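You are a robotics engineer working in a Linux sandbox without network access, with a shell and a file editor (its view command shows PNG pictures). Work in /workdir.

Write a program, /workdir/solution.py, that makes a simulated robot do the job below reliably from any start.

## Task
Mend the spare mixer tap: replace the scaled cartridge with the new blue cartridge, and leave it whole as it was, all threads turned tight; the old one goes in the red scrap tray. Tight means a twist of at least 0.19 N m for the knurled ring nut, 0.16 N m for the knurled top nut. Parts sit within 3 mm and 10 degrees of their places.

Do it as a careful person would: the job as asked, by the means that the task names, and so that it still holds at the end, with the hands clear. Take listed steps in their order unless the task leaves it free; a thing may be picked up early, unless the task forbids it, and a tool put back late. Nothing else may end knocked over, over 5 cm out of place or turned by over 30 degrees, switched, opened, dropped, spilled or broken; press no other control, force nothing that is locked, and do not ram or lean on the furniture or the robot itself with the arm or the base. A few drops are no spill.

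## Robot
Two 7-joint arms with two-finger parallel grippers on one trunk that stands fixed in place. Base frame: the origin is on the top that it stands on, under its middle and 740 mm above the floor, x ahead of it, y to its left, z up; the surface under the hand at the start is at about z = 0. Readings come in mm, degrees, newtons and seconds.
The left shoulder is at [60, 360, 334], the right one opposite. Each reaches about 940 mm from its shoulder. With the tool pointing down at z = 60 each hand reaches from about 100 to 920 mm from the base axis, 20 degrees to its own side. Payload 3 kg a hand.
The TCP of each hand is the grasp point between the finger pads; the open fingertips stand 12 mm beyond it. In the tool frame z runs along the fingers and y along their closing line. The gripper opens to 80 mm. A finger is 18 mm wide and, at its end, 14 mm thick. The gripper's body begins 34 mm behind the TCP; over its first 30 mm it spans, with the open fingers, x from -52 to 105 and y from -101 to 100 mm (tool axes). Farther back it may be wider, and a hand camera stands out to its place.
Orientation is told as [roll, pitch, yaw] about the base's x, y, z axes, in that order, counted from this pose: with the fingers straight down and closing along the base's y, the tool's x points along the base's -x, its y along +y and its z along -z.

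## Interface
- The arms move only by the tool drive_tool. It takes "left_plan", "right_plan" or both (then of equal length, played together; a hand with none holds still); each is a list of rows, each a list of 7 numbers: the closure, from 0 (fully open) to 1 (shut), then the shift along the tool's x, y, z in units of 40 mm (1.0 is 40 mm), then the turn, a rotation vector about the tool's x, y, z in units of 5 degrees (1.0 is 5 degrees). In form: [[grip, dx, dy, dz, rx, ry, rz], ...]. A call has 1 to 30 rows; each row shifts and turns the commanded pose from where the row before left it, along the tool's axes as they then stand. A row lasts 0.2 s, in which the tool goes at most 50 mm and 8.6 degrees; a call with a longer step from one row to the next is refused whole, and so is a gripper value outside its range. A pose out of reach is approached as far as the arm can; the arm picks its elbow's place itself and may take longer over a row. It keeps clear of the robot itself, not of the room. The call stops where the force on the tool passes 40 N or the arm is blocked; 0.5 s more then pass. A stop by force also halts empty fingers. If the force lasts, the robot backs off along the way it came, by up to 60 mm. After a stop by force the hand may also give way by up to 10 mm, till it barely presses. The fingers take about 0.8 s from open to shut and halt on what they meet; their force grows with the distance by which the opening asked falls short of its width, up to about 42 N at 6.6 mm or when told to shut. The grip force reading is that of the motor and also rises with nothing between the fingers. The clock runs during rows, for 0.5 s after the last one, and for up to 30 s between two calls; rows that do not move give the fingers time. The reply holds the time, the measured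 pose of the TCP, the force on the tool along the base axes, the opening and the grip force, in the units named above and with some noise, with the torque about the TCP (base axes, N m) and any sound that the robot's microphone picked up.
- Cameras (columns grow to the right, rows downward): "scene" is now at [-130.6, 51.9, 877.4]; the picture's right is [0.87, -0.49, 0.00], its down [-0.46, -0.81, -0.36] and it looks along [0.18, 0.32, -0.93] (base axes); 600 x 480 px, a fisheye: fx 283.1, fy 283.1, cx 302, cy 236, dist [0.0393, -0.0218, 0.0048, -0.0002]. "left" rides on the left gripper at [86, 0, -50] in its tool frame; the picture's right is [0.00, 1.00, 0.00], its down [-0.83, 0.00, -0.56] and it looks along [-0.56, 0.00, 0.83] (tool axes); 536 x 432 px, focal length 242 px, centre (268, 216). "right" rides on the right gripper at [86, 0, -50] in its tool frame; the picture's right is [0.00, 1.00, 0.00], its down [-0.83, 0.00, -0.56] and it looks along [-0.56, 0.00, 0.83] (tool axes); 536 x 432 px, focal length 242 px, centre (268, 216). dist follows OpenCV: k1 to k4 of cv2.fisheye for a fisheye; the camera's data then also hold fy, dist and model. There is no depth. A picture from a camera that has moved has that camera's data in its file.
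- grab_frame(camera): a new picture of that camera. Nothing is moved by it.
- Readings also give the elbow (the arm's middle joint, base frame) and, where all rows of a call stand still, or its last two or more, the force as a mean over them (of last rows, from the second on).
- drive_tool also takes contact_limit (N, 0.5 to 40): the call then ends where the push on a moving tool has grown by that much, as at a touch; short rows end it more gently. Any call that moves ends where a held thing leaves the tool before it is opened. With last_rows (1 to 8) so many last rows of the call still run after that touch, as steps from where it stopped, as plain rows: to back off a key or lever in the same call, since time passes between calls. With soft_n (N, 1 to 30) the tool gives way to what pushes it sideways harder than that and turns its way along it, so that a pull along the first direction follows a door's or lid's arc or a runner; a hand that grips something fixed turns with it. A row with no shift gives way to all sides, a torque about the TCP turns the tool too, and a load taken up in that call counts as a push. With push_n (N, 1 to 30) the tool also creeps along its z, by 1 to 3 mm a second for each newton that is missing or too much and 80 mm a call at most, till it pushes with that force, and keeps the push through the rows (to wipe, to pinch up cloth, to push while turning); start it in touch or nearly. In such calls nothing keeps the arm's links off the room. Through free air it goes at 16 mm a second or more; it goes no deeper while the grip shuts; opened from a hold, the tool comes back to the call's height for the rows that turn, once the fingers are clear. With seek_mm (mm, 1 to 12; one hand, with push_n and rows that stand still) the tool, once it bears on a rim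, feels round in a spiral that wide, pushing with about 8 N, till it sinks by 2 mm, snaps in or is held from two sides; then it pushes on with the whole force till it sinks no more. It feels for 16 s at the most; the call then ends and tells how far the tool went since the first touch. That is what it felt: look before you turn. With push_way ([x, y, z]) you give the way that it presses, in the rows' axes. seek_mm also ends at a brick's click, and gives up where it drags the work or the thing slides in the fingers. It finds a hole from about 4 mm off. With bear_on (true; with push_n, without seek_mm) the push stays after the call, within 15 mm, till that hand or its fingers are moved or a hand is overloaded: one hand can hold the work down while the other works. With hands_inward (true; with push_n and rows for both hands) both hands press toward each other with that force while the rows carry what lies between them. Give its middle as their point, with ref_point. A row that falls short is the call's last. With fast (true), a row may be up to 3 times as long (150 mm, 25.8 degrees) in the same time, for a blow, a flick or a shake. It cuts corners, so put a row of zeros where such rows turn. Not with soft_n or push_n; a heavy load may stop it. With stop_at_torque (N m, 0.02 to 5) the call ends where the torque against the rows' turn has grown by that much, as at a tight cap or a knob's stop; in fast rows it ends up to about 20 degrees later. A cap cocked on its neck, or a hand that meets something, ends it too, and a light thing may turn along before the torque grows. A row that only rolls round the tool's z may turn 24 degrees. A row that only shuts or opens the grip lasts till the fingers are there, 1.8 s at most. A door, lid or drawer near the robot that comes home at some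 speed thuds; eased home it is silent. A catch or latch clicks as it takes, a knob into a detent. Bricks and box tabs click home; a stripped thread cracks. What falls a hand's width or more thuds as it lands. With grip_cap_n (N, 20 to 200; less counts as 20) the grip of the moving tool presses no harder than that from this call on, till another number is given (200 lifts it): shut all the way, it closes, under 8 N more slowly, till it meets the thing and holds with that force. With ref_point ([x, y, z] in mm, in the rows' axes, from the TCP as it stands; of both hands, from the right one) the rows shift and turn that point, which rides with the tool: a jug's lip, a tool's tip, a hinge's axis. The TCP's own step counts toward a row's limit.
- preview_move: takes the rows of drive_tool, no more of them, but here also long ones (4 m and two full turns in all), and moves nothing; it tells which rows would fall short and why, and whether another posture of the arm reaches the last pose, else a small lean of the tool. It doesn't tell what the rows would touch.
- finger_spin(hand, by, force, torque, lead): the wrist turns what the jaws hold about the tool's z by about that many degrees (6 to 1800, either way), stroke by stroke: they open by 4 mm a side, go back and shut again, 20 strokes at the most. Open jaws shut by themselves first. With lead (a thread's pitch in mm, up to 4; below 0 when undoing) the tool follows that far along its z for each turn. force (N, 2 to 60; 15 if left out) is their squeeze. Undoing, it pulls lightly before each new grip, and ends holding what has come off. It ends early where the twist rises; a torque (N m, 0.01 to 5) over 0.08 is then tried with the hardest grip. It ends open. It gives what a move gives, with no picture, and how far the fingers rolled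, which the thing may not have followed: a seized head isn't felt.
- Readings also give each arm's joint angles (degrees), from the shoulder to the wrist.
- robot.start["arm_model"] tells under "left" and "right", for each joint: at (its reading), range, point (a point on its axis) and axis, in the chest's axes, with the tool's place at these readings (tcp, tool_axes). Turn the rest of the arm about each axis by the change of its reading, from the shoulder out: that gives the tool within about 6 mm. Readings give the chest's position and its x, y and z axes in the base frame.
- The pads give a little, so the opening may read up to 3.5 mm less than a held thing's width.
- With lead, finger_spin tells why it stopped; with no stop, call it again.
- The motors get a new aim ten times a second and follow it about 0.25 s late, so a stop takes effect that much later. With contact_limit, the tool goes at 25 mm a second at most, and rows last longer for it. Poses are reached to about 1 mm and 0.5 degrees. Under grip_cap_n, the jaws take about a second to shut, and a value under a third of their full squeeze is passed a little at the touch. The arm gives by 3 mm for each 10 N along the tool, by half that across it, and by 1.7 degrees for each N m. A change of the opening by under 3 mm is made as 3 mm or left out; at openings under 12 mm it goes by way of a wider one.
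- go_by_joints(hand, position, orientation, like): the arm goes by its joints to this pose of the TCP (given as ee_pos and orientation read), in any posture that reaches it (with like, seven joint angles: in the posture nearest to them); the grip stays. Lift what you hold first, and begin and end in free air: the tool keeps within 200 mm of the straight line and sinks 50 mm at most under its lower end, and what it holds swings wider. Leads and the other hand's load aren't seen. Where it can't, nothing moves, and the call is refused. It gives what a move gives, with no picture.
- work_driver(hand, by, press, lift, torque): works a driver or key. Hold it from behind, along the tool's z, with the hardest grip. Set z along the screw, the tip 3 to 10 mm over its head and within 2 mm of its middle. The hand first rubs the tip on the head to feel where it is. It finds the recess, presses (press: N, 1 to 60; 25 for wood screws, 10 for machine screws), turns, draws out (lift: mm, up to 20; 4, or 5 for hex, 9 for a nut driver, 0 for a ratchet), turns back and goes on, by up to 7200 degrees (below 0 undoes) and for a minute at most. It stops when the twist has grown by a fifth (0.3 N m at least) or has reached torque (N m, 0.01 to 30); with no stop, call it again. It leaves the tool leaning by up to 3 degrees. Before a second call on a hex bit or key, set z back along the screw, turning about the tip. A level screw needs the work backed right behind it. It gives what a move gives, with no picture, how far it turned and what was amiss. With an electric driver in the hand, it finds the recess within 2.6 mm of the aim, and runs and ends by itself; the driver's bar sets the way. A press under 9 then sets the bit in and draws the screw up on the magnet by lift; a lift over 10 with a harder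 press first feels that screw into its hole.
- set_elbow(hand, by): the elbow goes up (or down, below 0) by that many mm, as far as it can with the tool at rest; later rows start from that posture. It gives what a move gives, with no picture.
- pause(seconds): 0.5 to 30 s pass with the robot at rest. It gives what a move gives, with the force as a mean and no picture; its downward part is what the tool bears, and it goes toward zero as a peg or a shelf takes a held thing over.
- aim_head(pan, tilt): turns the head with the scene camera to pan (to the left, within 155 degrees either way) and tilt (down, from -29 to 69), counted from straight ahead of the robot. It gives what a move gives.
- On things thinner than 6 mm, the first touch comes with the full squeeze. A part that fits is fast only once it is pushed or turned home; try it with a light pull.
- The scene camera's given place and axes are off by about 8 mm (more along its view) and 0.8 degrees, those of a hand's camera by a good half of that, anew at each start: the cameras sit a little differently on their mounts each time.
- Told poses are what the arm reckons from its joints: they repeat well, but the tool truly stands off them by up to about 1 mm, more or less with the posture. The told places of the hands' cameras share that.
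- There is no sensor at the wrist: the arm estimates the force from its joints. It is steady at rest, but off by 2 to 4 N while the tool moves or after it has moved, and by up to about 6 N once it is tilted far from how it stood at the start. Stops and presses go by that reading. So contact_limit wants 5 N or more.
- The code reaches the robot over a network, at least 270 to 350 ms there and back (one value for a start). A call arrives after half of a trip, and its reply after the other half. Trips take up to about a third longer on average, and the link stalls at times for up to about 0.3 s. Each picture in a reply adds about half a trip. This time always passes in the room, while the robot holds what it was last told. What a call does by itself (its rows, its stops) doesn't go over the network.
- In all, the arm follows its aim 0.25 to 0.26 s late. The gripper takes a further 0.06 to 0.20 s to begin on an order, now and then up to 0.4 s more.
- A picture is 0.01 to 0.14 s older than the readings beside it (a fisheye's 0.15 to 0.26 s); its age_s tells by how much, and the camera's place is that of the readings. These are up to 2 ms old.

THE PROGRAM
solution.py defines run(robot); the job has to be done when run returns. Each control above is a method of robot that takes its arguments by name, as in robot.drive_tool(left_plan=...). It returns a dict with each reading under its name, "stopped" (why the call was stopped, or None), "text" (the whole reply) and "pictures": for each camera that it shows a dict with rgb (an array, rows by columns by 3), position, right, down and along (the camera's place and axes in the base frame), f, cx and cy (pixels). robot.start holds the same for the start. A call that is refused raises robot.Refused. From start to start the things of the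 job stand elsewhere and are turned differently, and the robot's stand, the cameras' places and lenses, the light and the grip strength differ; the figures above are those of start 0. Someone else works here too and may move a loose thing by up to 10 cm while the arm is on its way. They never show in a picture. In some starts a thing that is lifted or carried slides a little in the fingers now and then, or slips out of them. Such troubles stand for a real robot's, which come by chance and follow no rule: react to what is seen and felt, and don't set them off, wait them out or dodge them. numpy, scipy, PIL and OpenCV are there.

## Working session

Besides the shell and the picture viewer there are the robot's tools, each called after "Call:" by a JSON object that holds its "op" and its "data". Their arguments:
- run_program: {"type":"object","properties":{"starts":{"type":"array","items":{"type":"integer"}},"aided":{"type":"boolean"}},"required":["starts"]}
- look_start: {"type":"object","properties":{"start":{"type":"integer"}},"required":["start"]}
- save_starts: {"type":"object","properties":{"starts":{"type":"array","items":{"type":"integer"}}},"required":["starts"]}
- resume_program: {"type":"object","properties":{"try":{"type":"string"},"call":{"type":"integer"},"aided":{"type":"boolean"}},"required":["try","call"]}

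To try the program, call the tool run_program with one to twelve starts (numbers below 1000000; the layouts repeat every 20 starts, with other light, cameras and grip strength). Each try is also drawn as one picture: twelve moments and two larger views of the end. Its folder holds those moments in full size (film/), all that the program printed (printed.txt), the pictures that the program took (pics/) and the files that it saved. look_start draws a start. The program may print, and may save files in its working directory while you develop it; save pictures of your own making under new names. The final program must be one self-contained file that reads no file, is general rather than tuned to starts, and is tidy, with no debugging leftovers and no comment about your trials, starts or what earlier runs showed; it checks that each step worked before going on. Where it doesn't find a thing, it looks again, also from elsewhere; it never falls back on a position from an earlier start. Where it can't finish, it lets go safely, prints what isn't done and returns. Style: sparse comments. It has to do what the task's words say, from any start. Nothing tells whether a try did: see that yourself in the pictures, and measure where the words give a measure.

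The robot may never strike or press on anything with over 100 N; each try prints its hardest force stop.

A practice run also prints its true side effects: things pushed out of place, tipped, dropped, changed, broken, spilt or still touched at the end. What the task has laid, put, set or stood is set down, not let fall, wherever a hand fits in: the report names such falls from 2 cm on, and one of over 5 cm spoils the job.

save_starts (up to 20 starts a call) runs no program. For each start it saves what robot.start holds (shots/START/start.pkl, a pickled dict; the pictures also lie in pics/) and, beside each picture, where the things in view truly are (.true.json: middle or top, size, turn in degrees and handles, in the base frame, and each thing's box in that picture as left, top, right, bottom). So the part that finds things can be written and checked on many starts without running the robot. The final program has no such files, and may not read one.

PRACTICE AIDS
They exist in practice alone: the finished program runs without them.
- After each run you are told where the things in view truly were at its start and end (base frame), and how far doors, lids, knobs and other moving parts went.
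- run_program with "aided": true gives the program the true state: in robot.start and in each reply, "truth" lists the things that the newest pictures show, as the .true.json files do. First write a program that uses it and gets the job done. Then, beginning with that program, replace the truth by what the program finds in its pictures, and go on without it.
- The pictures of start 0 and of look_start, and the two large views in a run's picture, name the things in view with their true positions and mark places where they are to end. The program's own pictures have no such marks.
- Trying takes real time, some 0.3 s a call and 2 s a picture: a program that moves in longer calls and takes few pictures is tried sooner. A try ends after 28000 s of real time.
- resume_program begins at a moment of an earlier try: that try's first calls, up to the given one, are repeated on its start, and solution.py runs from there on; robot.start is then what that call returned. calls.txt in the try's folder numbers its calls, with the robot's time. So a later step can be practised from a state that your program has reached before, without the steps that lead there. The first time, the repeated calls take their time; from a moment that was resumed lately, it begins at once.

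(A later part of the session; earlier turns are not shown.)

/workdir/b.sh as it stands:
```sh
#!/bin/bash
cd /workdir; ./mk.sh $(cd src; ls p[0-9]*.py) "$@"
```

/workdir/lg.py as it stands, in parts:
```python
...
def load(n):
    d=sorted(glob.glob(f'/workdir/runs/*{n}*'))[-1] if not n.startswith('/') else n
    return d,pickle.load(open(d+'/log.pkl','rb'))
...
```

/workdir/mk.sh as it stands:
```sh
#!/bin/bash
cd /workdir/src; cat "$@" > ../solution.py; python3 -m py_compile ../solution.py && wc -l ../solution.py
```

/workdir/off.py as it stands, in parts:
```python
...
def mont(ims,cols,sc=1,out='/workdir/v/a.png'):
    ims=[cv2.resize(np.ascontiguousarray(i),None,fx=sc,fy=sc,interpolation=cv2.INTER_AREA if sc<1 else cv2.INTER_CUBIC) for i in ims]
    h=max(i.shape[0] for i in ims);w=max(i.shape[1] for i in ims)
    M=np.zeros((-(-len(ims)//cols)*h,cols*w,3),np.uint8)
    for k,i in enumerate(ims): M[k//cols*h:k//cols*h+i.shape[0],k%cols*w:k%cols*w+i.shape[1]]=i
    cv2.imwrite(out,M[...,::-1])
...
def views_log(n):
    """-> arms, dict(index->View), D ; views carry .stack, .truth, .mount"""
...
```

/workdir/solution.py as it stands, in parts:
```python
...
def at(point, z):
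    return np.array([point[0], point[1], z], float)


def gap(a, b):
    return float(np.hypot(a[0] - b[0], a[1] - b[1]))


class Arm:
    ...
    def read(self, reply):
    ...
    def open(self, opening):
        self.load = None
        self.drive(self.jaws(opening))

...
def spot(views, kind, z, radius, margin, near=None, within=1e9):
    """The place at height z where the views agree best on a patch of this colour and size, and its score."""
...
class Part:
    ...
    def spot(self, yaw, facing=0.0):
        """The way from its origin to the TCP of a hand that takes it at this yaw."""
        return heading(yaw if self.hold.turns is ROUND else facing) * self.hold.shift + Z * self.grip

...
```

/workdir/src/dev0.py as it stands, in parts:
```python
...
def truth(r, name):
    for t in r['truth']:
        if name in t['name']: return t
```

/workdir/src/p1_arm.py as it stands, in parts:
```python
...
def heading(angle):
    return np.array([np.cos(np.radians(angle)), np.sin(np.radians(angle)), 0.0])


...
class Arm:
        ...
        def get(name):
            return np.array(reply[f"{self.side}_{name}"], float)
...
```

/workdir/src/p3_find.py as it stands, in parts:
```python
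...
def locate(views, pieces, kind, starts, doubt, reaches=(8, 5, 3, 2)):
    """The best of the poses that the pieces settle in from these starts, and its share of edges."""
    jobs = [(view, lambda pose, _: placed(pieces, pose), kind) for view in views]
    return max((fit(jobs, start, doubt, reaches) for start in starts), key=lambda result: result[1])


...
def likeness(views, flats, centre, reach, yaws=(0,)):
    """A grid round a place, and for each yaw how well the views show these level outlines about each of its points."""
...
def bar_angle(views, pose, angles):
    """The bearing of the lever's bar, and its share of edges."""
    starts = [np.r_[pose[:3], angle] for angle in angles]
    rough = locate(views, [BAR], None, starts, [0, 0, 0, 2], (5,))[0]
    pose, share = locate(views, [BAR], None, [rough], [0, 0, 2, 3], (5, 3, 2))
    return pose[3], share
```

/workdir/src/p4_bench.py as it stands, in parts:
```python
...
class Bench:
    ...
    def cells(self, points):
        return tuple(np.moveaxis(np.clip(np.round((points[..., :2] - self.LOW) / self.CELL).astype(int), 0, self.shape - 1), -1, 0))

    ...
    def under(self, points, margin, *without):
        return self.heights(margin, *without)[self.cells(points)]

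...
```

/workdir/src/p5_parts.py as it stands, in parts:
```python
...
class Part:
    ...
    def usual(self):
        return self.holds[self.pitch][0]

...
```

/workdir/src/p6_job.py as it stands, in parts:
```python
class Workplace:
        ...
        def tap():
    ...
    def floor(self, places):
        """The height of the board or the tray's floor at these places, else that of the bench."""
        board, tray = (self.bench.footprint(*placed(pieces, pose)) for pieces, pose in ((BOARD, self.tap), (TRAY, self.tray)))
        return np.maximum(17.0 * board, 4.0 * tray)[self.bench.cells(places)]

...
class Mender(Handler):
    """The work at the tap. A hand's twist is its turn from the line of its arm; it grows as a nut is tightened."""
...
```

View /workdir/runs/052_start1062/film.png

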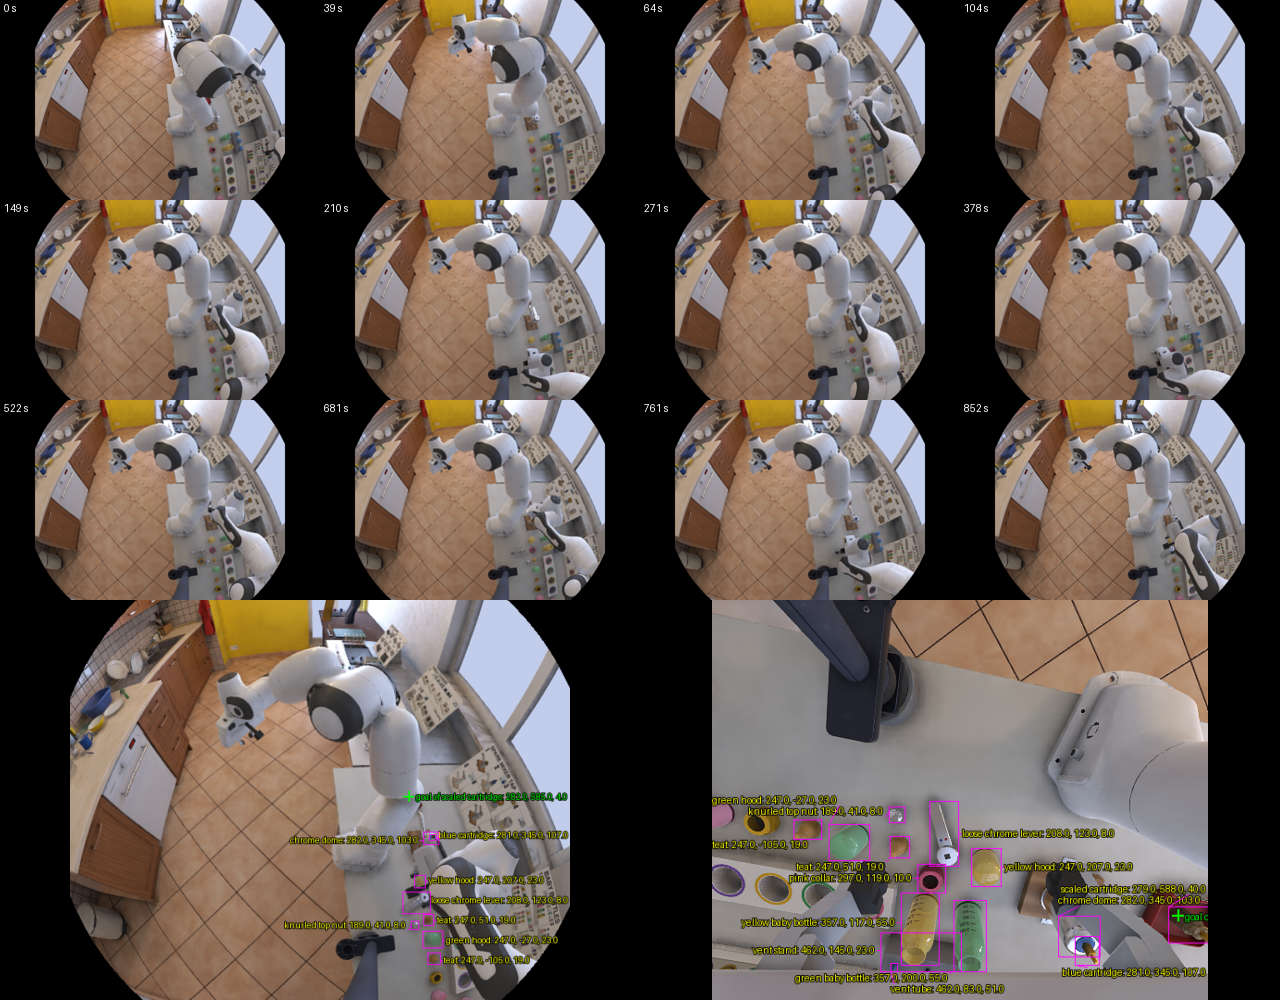

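```bash
cd /workdir; cat > t57.py <<'E'
import lg,sys,glob,numpy as np,re
np.set_printoptions(suppress=True,precision=2,linewidth=200)
def yawof(e):
    for t in (e.get('reply') or {}).get('truth',[]):
        if t['name']=='knurled top nut': return t['yaw'],t['centre'][2],t['tilt']
for n in sys.argv[1:]:
    _,D=lg.load(n); L=D['log']; print('==',n)
    for i,e in enumerate(L):
        st='/'.join(e['stack']); r=e.get('reply') or {}
        if 'install:top nut' in st and ('fit_on' in st or 'screw' in st):
            if e['call']=='grab_frame': print(i,'truth',yawof(e))
            elif e['call']=='drive_tool' and 'screw' in st and 'regrip' not in st and 'right_plan' in e['kw']:
                rows=np.array(e['kw']['right_plan'])
                print(i,e['stack'][-2],'roll %.0f'%(rows[:,6].sum()*5),'z',r['right_ee_pos'][2],'yaw',r['right_orientation'][2],'Tz',r['right_torque'][2],'F',r['right_wrist_force'],'w',r['right_opening'],'gf',r['right_grasp_force'],(r['stopped'] or '')[:60], 'heard' in r['text'] and re.findall('heard.*',r['text']))
    print([ (i,yawof(e)) for i,e in enumerate(L) if e['call']=='grab_frame' and 'centre_lever' in e['stack']])
E
python3 t57.py 052_start1060 052_start1075 052_start1078 052_start1087 | cut -c1-210
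```

```text
== 052_start1060
425 truth (151.0, 163.0, 0)
429 move roll -0 z 175.1 yaw -27.8 Tz -0.08 F [-1.5, 0.8, 0.2] w 35.7 gf 0.0  False
430 over_tap roll 0 z 175.2 yaw -27.8 Tz -0.08 F [-1.5, 0.8, 0.1] w 35.7 gf 0.2  False
434 move roll 0 z 151.5 yaw -123.9 Tz -0.11 F [-0.9, 1.5, 2.2] w 22.6 gf 40.8  False
435 screw:top nut roll 264 z 150.5 yaw -28.4 Tz -0.15 F [-3.6, 1.3, 5.1] w 22.6 gf 40.9  False
438 screw:top nut roll 264 z 149.6 yaw -28.1 Tz 0.07 F [-0.2, 1.0, -0.9] w 23.0 gf 41.1  False
443 screw:top nut roll 264 z 149.3 yaw -28.2 Tz 0.06 F [-3.4, -2.9, 0.6] w 23.0 gf 40.9  False
447 screw:top nut roll 264 z 148.7 yaw -28.4 Tz 0.06 F [1.7, -3.0, -1.4] w 22.8 gf 41.2  False
451 screw:top nut roll 264 z 147.8 yaw -27.7 Tz -0.04 F [-0.2, 2.1, 0.2] w 22.6 gf 41.0  False
454 screw:top nut roll 160 z 147.1 yaw 76.3 Tz -0.12 F [0.7, 2.4, -1.2] w 22.8 gf 41.0  False
455 resists roll 33 z 147.0 yaw 67.6 Tz -0.25 F [0.1, 2.8, -0.2] w 22.6 gf 41.2 stopped in row 5 (right hand): the torque grew by the amount False
456 resists roll 33 z 147.0 yaw 67.2 Tz -0.08 F [1.3, 4.1, 0.5] w 22.6 gf 41.6 stopped in row 2 (right hand): the torque grew by the amount False
457 resists roll 33 z 147.0 yaw 66.6 Tz -0.16 F [-0.3, 1.7, -1.3] w 22.6 gf 41.5 stopped in row 2 (right hand): the torque grew by the amount False
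460 screw:top nut roll 160 z 146.9 yaw 76.4 Tz 0.09 F [1.0, 1.3, -1.2] w 23.0 gf 41.1  False
461 resists roll 33 z 146.9 yaw 67.4 Tz -0.11 F [-1.5, 2.7, -0.6] w 22.6 gf 40.6 stopped in row 5 (right hand): the torque grew by the amount False
462 resists roll 33 z 146.9 yaw 66.6 Tz -0.04 F [0.2, 2.0, 0.5] w 22.6 gf 41.0 stopped in row 2 (right hand): the torque grew by the amount False
463 resists roll 33 z 146.9 yaw 65.7 Tz -0.13 F [0.6, 1.9, -2.3] w 22.6 gf 41.1 stopped in row 2 (right hand): the torque grew by the amount False
464 open roll 0 z 146.8 yaw 65.8 Tz -0.02 F [0.3, 1.9, -2.5] w 35.7 gf 0.0  False
[(476, (128.0, 141.0, 0)), (481, (128.0, 141.0, 0))]
== 052_start1075
452 truth (53.0, 163.0, 0)
456 move roll -0 z 175.5 yaw -27.9 Tz 0.14 F [-0.4, 1.0, 0.7] w 35.0 gf 0.1  False
457 over_tap roll 0 z 175.6 yaw -27.9 Tz 0.14 F [-0.3, 1.0, 0.7] w 35.0 gf 0.0  False
460 move roll -0 z 151.5 yaw -124.1 Tz -0.06 F [0.4, 0.1, 3.4] w 22.8 gf 36.6  False
461 screw:top nut roll 264 z 150.8 yaw -28.1 Tz -0.09 F [0.1, 0.1, 5.1] w 22.8 gf 37.6  False
466 screw:top nut roll 264 z 150.1 yaw -28.3 Tz -0.09 F [3.5, 3.9, 0.4] w 22.8 gf 37.2  False
470 screw:top nut roll 264 z 149.5 yaw -28.5 Tz 0.05 F [3.8, -0.7, 4.3] w 22.8 gf 36.8  False
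473 screw:top nut roll 264 z 147.9 yaw -28.6 Tz 0.11 F [3.8, -1.4, 0.4] w 23.2 gf 37.1  False
476 screw:top nut roll 264 z 147.2 yaw -28.4 Tz -0.13 F [4.5, -0.2, -0.2] w 23.2 gf 37.4  False
480 screw:top nut roll 160 z 146.9 yaw 76.0 Tz 0.21 F [2.0, -0.7, 0.0] w 23.2 gf 36.1  False
481 resists roll 33 z 146.9 yaw 53.6 Tz 0.01 F [-0.7, -0.1, 0.0] w 22.8 gf 37.2 stopped in row 10 (right hand): the torque grew by the amoun False
482 resists roll 33 z 146.9 yaw 52.6 Tz -0.11 F [1.5, -0.4, -1.0] w 22.8 gf 36.4 stopped in row 2 (right hand): the torque grew by the amount False
483 resists roll 33 z 146.9 yaw 48.9 Tz 0.0 F [0.1, -2.1, 0.0] w 23.2 gf 37.0 stopped in row 3 (right hand): the torque grew by the amount False
486 screw:top nut roll 160 z 147.0 yaw 76.3 Tz 0.13 F [1.0, -0.8, 0.4] w 23.2 gf 37.1  False
487 resists roll 33 z 147.0 yaw 74.7 Tz -0.01 F [-0.4, -1.3, 0.1] w 23.2 gf 37.2 stopped in row 2 (right hand): the torque grew by the amount False
488 resists roll 33 z 147.0 yaw 73.2 Tz -0.17 F [0.0, -2.0, -0.7] w 23.2 gf 37.2 stopped in row 2 (right hand): the torque grew by the amount False
489 resists roll 33 z 146.9 yaw 69.2 Tz -0.27 F [0.7, 0.0, -1.6] w 23.2 gf 36.9 stopped in row 3 (right hand): the torque grew by the amount False
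490 open roll 0 z 146.9 yaw 69.9 Tz 0.0 F [0.4, 0.0, -1.2] w 35.0 gf 0.0  False
[(502, (29.0, 141.0, 0)), (507, (29.0, 141.0, 0))]
== 052_start1078
501 truth (-6.0, 163.0, 0)
506 follow roll -0 z 176.4 yaw -28.0 Tz 0.09 F [1.7, 0.4, -0.7] w 34.8 gf 0.0  False
507 follow roll -0 z 175.3 yaw -28.0 Tz 0.1 F [2.1, -0.7, -0.1] w 34.8 gf 0.0  False
508 over_tap roll 0 z 175.5 yaw -28.0 Tz 0.13 F [2.1, -0.7, -0.1] w 34.8 gf 0.0  False
513 move roll 0 z 151.1 yaw -124.3 Tz 0.22 F [0.4, -0.4, 3.3] w 22.6 gf 36.1  False
514 screw:top nut roll 264 z 150.0 yaw -28.0 Tz 0.17 F [0.4, -0.8, 6.0] w 22.6 gf 36.4  False
518 screw:top nut roll 264 z 149.9 yaw -27.9 Tz 0.09 F [0.5, -0.6, 2.9] w 22.6 gf 36.1  False
521 screw:top nut roll 264 z 149.0 yaw -28.2 Tz 0.14 F [1.6, -0.9, 3.5] w 22.9 gf 36.2  False
526 screw:top nut roll 264 z 147.9 yaw -27.8 Tz 0.23 F [1.5, 0.6, 0.3] w 23.2 gf 35.8  False
529 screw:top nut roll 264 z 147.4 yaw -27.7 Tz 0.15 F [-4.1, 1.2, 4.1] w 22.9 gf 35.6  False
534 screw:top nut roll 160 z 147.5 yaw 75.9 Tz 0.24 F [1.4, 1.0, 0.6] w 23.2 gf 35.9  False
535 resists roll 33 z 147.4 yaw 57.5 Tz 0.02 F [1.6, 1.0, -0.3] w 22.6 gf 36.2 stopped in row 8 (right hand): the torque grew by the amount False
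536 resists roll 33 z 147.4 yaw 57.0 Tz 0.07 F [1.9, 0.1, -1.5] w 22.9 gf 36.4 stopped in row 2 (right hand): the torque grew by the amount False
537 resists roll 33 z 147.4 yaw 56.5 Tz 0.29 F [0.8, 0.3, 0.1] w 22.9 gf 36.0 stopped in row 2 (right hand): the torque grew by the amount False
542 screw:top nut roll 160 z 147.6 yaw 76.6 Tz 0.27 F [2.3, 0.9, -0.5] w 23.2 gf 35.8  False
543 resists roll 33 z 147.5 yaw 57.6 Tz 0.1 F [1.4, 0.3, -0.6] w 22.6 gf 35.7 stopped in row 8 (right hand): the torque grew by the amount False
544 resists roll 33 z 147.5 yaw 56.8 Tz 0.17 F [0.9, 1.1, 0.0] w 22.6 gf 36.0 stopped in row 2 (right hand): the torque grew by the amount False
545 resists roll 33 z 147.5 yaw 56.7 Tz 0.2 F [1.3, -0.3, 0.5] w 22.6 gf 36.1 stopped in row 2 (right hand): the torque grew by the amount False
546 open roll 0 z 147.4 yaw 56.8 Tz 0.18 F [1.3, -0.6, 0.3] w 35.7 gf 0.1  False
[(558, (-29.0, 141.0, 0)), (563, (-29.0, 141.0, 0))]
== 052_start1087
554 truth (41.0, 163.0, 1)
558 move roll -0 z 175.1 yaw -19.5 Tz 0.0 F [0.5, -0.5, -0.9] w 35.7 gf 0.1  False
559 over_tap roll 0 z 175.1 yaw -19.5 Tz 0.0 F [0.5, -0.7, -0.9] w 35.7 gf 0.0  False
562 move roll 0 z 151.4 yaw -115.4 Tz -0.1 F [-1.1, -1.4, 2.1] w 22.7 gf 37.6  False
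563 screw:top nut roll 264 z 151.0 yaw -19.6 Tz 0.16 F [0.4, -1.7, 4.6] w 22.7 gf 38.7  False
568 screw:top nut roll 264 z 149.6 yaw -19.4 Tz 0.04 F [-0.7, -0.1, 0.6] w 23.1 gf 38.0  False
572 screw:top nut roll 264 z 149.2 yaw -19.8 Tz -0.08 F [-0.2, -0.4, 2.3] w 23.1 gf 38.3  False
576 screw:top nut roll 264 z 148.7 yaw -19.4 Tz -0.08 F [2.5, 1.5, 0.2] w 22.7 gf 37.8  False
579 screw:top nut roll 264 z 147.8 yaw -19.6 Tz 0.01 F [2.6, 1.6, 0.6] w 22.7 gf 37.8  False
584 screw:top nut roll 160 z 147.4 yaw 84.3 Tz -0.1 F [-0.1, -1.8, 1.0] w 22.7 gf 37.9  False
585 resists roll 33 z 147.4 yaw 81.2 Tz -0.05 F [-0.2, 1.4, -1.0] w 22.7 gf 37.6 stopped in row 3 (right hand): the torque grew by the amount False
586 resists roll 33 z 147.4 yaw 79.3 Tz -0.15 F [1.1, 0.6, -0.8] w 22.7 gf 37.8 stopped in row 3 (right hand): the torque grew by the amount False
587 resists roll 33 z 147.2 yaw 78.6 Tz -0.03 F [-1.7, -0.8, -1.1] w 22.7 gf 37.8 stopped in row 2 (right hand): the torque grew by the amount False
590 screw:top nut roll 160 z 146.9 yaw 84.8 Tz 0.05 F [-0.6, 1.7, -1.0] w 22.9 gf 38.5  False
591 resists roll 33 z 146.9 yaw 77.0 Tz -0.21 F [0.7, 1.0, -0.6] w 22.7 gf 38.0 stopped in row 4 (right hand): the torque grew by the amount False
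592 resists roll 33 z 146.9 yaw 75.8 Tz -0.13 F [0.0, 1.2, -0.2] w 22.7 gf 38.2 stopped in row 2 (right hand): the torque grew by the amount False
593 resists roll 33 z 146.9 yaw 74.6 Tz -0.12 F [0.6, 1.3, -0.9] w 22.7 gf 38.3 stopped in row 2 (right hand): the torque grew by the amount False
594 open roll 0 z 146.8 yaw 75.2 Tz 0.04 F [0.2, 0.9, -0.8] w 35.7 gf 0.1  False
[(610, (17.0, 141.0, 0)), (618, (17.0, 141.0, 0))]
```

```bash
cd /workdir; cat > t58.py <<'E'
from off import *
import off, sim
off.note=lambda *a:None
n='052_start1062'
A,V,D=views_log(n)
rb=A['left'].robot
m=Mender(rb); m.left,m.right=m.arms=[A['left'],A['right']]
m.tap,m.axis,m.tray=(D['state'][k] for k in('tap','axis','tray')); m.spout=m.tap[3]
m.bench.seen,m.bench.tall,m.bench.things=D['seen'],D['tall'],D['things']
ids=[i for i in V if 414<i<445]; print(ids)
vs=[V[i] for i in ids]
t=vs[0].truth['loose chrome lever']; hub=np.array(t['centre'])-heading(t['yaw']+180)*40; print(t,hub)
part=m.lever; part.pose=np.r_[173,129.6,0,0]
for k in (1,2,5):
    grid,scores=likeness(vs[:k],part.flats,part.pose,180,[0])
    sc=scores[0]; peaks=np.argwhere(sc==ndimage.maximum_filter(sc,15))
    foreign = ndimage.minimum_filter(m.bench.seen, 5)[m.bench.cells(grid)] > 0
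    taken=m.bench.under(grid, part.usual.width * 0.3, part.name, "spout") > m.floor(grid) + 3
    for i,j in sorted(peaks,key=lambda p:-sc[tuple(p)])[:8]:
        pose,share=locate(vs[:k],part.outline,None,[np.r_[grid[i,j],0,0]],[3,3,0,0],(6,4,2))
        print(k,grid[i,j],round(sc[i,j],2),round(share,2),foreign[i,j],taken[i,j],np.round(bar_angle(vs[:k],pose,range(0,360,5)),2))
mont([v.rgb for v in vs[:4]],2,1.3)
E
python3 t58.py
```

```text
[418, 424, 430, 436, 442]
{'name': 'loose chrome lever', 'centre': [208.0, 123.0, 8.0], 'size': [117.0, 38.0, 16.0], 'yaw': 24.0, 'tilt': 0, 'foot_top_z': [0.0, 16.0]} [244.5 139.3   8. ]
1 [301.  115.6] 0.56 0.51 False False [346.2   0.3]
1 [244.   53.6] 0.49 0.54 True True [63.2  0.2]
1 [244.  138.6] 0.46 0.51 True True [204.5   0.8]
1 [353.   11.6] 0.34 0.4 True True [253.5   0.3]
1 [247.  307.6] 0.28 0.36 False False [34.6  0.4]
1 [188.   43.6] 0.24 0.13 False True [79.   0.1]
1 [307.  308.6] 0.24 0.28 False False [184.4   0.3]
1 [348.  193.6] 0.23 0.3 True True [5.5 0.3]
2 [301.  115.6] 0.56 0.24 False False [170.    0.2]
2 [244.  138.6] 0.5 0.59 True True [204.5   0.8]
2 [244.   54.6] 0.43 0.41 True True [95.3  0.2]
2 [353.   11.6] 0.34 0.23 True True [254.5   0.2]
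2 [246.  307.6] 0.29 0.32 False False [95.   0.3]
2 [188.   43.6] 0.23 0.19 False True [76.4  0.2]
2 [307.  306.6] 0.22 0.28 False False [120.2   0.3]
2 [242.  208.6] 0.21 0.33 True True [255.6   0.2]
5 [297.  114.6] 0.63 0.37 False False [161.7   0.3]
5 [243.  139.6] 0.56 0.64 True True [204.6   0.8]
5 [246.   50.6] 0.43 0.44 True True [106.5   0.2]
5 [353.   11.6] 0.4 0.25 True True [265.4   0.2]
5 [246.  307.6] 0.26 0.2 False False [356.1   0.2]
5 [332.   45.6] 0.25 0.17 True True [270.7   0.3]
5 [188.   41.6] 0.24 0.24 False True [76.4  0.2]
5 [307.  307.6] 0.21 0.28 False False [98.4  0.2]
```

View /workdir/v/a.png

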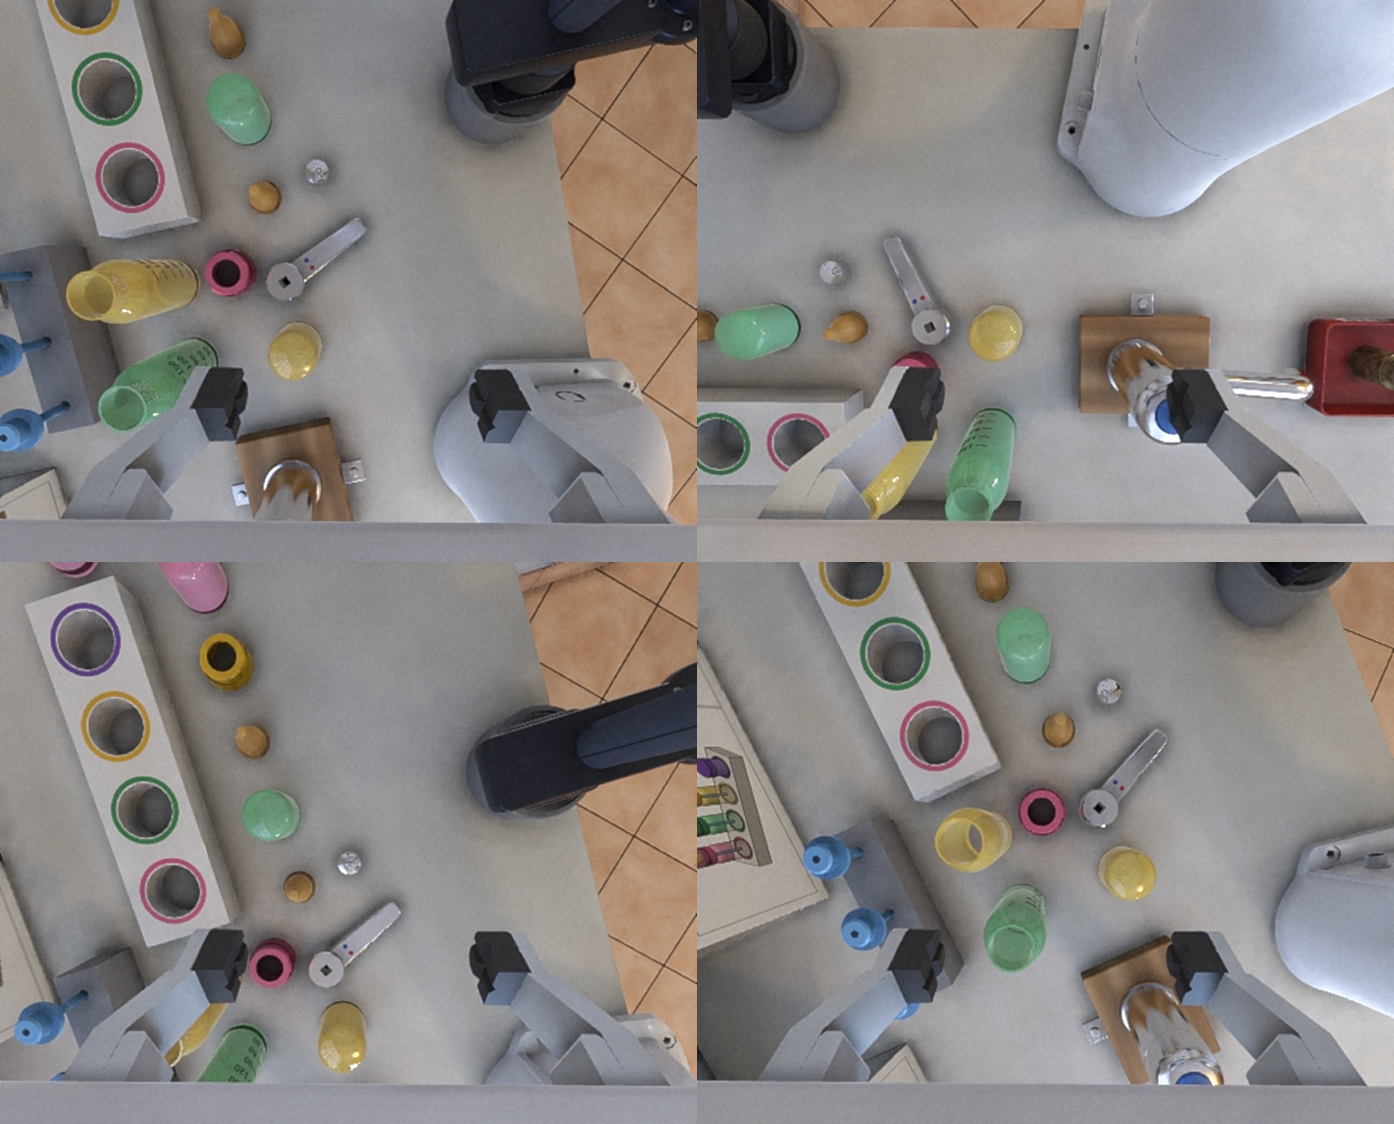

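```bash
cd /workdir && cat > fin.sh <<'E'
#!/bin/bash
cd /workdir; ./b.sh >/dev/null; sed -i -E '/^\s*note\(/d' solution.py; python3 -m py_compile solution.py && wc -l solution.py; grep -n -E "note\(|_extra" solution.py
E
chmod +x fin.sh; ./fin.sh
cat > unused.py <<'E'
import ast,re,collections
src=open('solution.py').read(); t=ast.parse(src)
names=collections.Counter(); stores=collections.Counter()
for n in ast.walk(t):
    if isinstance(n,ast.Name): (names if isinstance(n.ctx,ast.Load) else stores)[n.id]+=1
    if isinstance(n,ast.Attribute): (names if isinstance(n.ctx,ast.Load) else stores)[n.attr]+=1
for n in ast.walk(t):
    if isinstance(n,(ast.FunctionDef,ast.ClassDef)) and not names[n.name]: print('unused def',n.name)
    if isinstance(n,(ast.Import,ast.ImportFrom)):
        for a in n.names:
            if not names[(a.asname or a.name)]: print('unused import',a.name)
print('stored only',[k for k in stores if not names[k]])
for f in ast.walk(t):
    if isinstance(f,ast.FunctionDef):
        ld={n.id for n in ast.walk(f) if isinstance(n,ast.Name) and isinstance(n.ctx,ast.Load)}
        st={n.id for n in ast.walk(f) if isinstance(n,ast.Name) and isinstance(n.ctx,ast.Store)}|{a.arg for a in f.args.args}
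        u=[x for x in st-ld if x not in('_','self')]
        if u: print(f.name,'unused locals',u)
print('long lines',[(i+1,len(l)) for i,l in enumerate(src.split('\n')) if len(l)>140])
print([l.strip() for l in src.split('\n') if re.match(r'\s*#',l)])
E
python3 unused.py
```

```text
1920 solution.py
unused def run
unused def __init__
unused def __init__
unused def __init__
unused def __init__
unused def __init__
stored only ['_', 'torque']
carve unused locals ['votes']
find_tray unused locals ['score']
long lines [(918, 143), (1490, 143), (1551, 147)]
['# No picture shows the room to the right of the robot, so that elbow must not stand out.', '# The jaws have caught it by a thinner piece: let go only where it stands.', '# A way to hold a part: how high and how wide, how far from its middle, and at which turns of the hand against it.', '# In a skewed hold the jaws turn the part square as they shut.', '# A hand that comes to a part under the spout goes down so far back from it, and in and out level.', "# The hand's own view may be blocked: trust a part that was found unmoved after the last such miss.", '# It is on its thread, though it may have slid in the fingers.']
```

```bash
cd /workdir && cat > t59.py <<'E'
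from off import *
for d in sorted(glob.glob('runs/048_*')+glob.glob('runs/05[0-2]_*'))[int(sys.argv[1])::2]:
  n=d.split('/')[1]
  A,V,D=views_log(n)
  ids=[i for i,v in V.items() if 'tap/look' in v.stack][:4]
  st=[v for i,v in V.items() if i<ids[0]][::2]
  for a in A.values(): a.mount=[v for v in V.values() if v.arm is a][-1].mount
  a=spot(st,"wood",15,58,35,at([330,100],0),300)
  b=spot(st,"wood",15,58,35,A['right'].shoulder,800)
  c=spot(st,"wood",15,58,35)
  print(n,a[0][:2],round(a[1],2),b[0][:2],round(b[1],2),c[0][:2],round(c[1],2),'DIFF' if gap(a[0],b[0])>5 or gap(a[0],c[0])>5 else '',flush=True)
E
(python3 t59.py 0 > /tmp/a0.txt 2>&1 & python3 t59.py 1 > /tmp/a1.txt 2>&1; wait); sort /tmp/a0.txt /tmp/a1.txt | cut -c1-120; sed -n '918p;1490p;1551p' solution.py
```

```text
048_start1000 [238.  -4.] 0.37 [238.  -4.] 0.37 [238.  -4.] 0.37 
048_start1002 [282. 336.] 0.39 [282. 336.] 0.39 [282. 336.] 0.39 
048_start1003 [286.  40.] 0.38 [286.  40.] 0.38 [286.  40.] 0.38 
048_start1004 [286.  92.] 0.4 [286.  92.] 0.4 [286.  92.] 0.4 
048_start1007 [282. 336.] 0.4 [282. 336.] 0.4 [-90. 540.] 0.41 DIFF
048_start1008 [238.  44.] 0.4 [238.  44.] 0.4 [238.  44.] 0.4 
048_start1010 [238.  88.] 0.41 [238.  88.] 0.41 [238.  88.] 0.41 
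048_start1013 [282. 336.] 0.39 [282. 336.] 0.39 [282. 336.] 0.39 
048_start1015 [282.  88.] 0.39 [282.  88.] 0.39 [282.  88.] 0.39 
048_start1017 [286.  44.] 0.38 [286.  44.] 0.38 [286.  44.] 0.38 
048_start1018 [238.  -4.] 0.38 [238.  -4.] 0.38 [238.  -4.] 0.38 
048_start187 [282. 336.] 0.4 [282. 336.] 0.4 [282. 336.] 0.4 
050_start1007 [282. 336.] 0.39 [282. 336.] 0.39 [-90. 540.] 0.41 DIFF
050_start1021 [286.  40.] 0.36 [286.  40.] 0.36 [286.  40.] 0.36 
050_start1025 [286.  40.] 0.35 [286.  40.] 0.35 [286.  40.] 0.35 
050_start1026 [290.  44.] 0.36 [290.  44.] 0.36 [290.  44.] 0.36 
050_start1027 [282. 336.] 0.38 [282. 336.] 0.38 [-90. 536.] 0.4 DIFF
050_start1029 [282.  40.] 0.38 [282.  40.] 0.38 [282.  40.] 0.38 
050_start1031 [286.  40.] 0.38 [ -90. -168.] 0.39 [ -90. -168.] 0.39 DIFF
050_start1032 [282.  40.] 0.38 [ -90. -164.] 0.43 [ -90. -164.] 0.43 DIFF
050_start1033 [282. 336.] 0.38 [282. 336.] 0.38 [282. 336.] 0.38 
050_start1038 [238.  -4.] 0.38 [238.  -4.] 0.38 [238.  -4.] 0.38 
050_start1040 [238.  -4.] 0.36 [238.  -4.] 0.36 [238.  -4.] 0.36 
050_start1042 [282. 336.] 0.4 [282. 336.] 0.4 [282. 336.] 0.4 
051_start1026 [282.  40.] 0.37 [282.  40.] 0.37 [282.  40.] 0.37 
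051_start1043 [286.  40.] 0.34 [286.  40.] 0.34 [286.  40.] 0.34 
051_start1044 [282.  88.] 0.39 [282.  88.] 0.39 [282.  88.] 0.39 
051_start1045 [286.  40.] 0.38 [286.  40.] 0.38 [286.  40.] 0.38 
051_start1046 [286.  40.] 0.38 [286.  40.] 0.38 [286.  40.] 0.38 
051_start1049 [286.  40.] 0.36 [286.  40.] 0.36 [286.  40.] 0.36 
051_start1051 [286.  40.] 0.37 [286.  40.] 0.37 [286.  40.] 0.37 
051_start1052 [282.  40.] 0.37 [282.  40.] 0.37 [282.  40.] 0.37 
051_start1054 [282.  40.] 0.38 [282.  40.] 0.38 [282.  40.] 0.38 
051_start1056 [286.  40.] 0.36 [286.  40.] 0.36 [286.  40.] 0.36 
051_start1057 [286.  40.] 0.37 [286.  40.] 0.37 [286.  40.] 0.37 
051_start1059 [286.  44.] 0.36 [286.  44.] 0.36 [286.  44.] 0.36 
052_start1060 [238.  -8.] 0.38 [238.  -8.] 0.38 [238.  -8.] 0.38 
052_start1062 [282. 336.] 0.4 [282. 336.] 0.4 [282. 336.] 0.4 
052_start1064 [286.  88.] 0.36 [286.  88.] 0.36 [286.  88.] 0.36 
052_start1067 [282. 336.] 0.39 [282. 336.] 0.39 [282. 336.] 0.39 
052_start1068 [238.  44.] 0.41 [238.  44.] 0.41 [238.  44.] 0.41 
052_start1070 [234.  88.] 0.42 [234.  88.] 0.42 [234.  88.] 0.42 
052_start1073 [282. 336.] 0.38 [282. 336.] 0.38 [282. 336.] 0.38 
052_start1075 [282.  88.] 0.39 [282.  88.] 0.39 [282.  88.] 0.39 
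052_start1078 [238.  -4.] 0.38 [238.  -4.] 0.38 [238.  -4.] 0.38 
052_start1082 [282. 336.] 0.41 [282. 336.] 0.41 [282. 336.] 0.41 
052_start1087 [282. 336.] 0.39 [282. 336.] 0.39 [282. 336.] 0.39 
052_start1093 [282. 332.] 0.39 [282. 332.] 0.39 [282. 332.] 0.39 
        self.lever = Part("lever", [(18.5, 0), (18.6, 14.3), (17.3, 16.3)], 16.3, 5, LEVER_HOLDS, 143, 117, 117, 16, [np.r_[BAR, BAR - Z * 6]])
        away, right, left = (np.linalg.norm((places - point)[:, :2], axis=1) for point in (self.axis, self.right.shoulder, self.left.shoulder))
            if attempt or not place or self.bench.under(place[0], part.width / 2 + 4) > 0 or not self.grasps(arm, part, [(*place, 0)], [arm.lean]):
```

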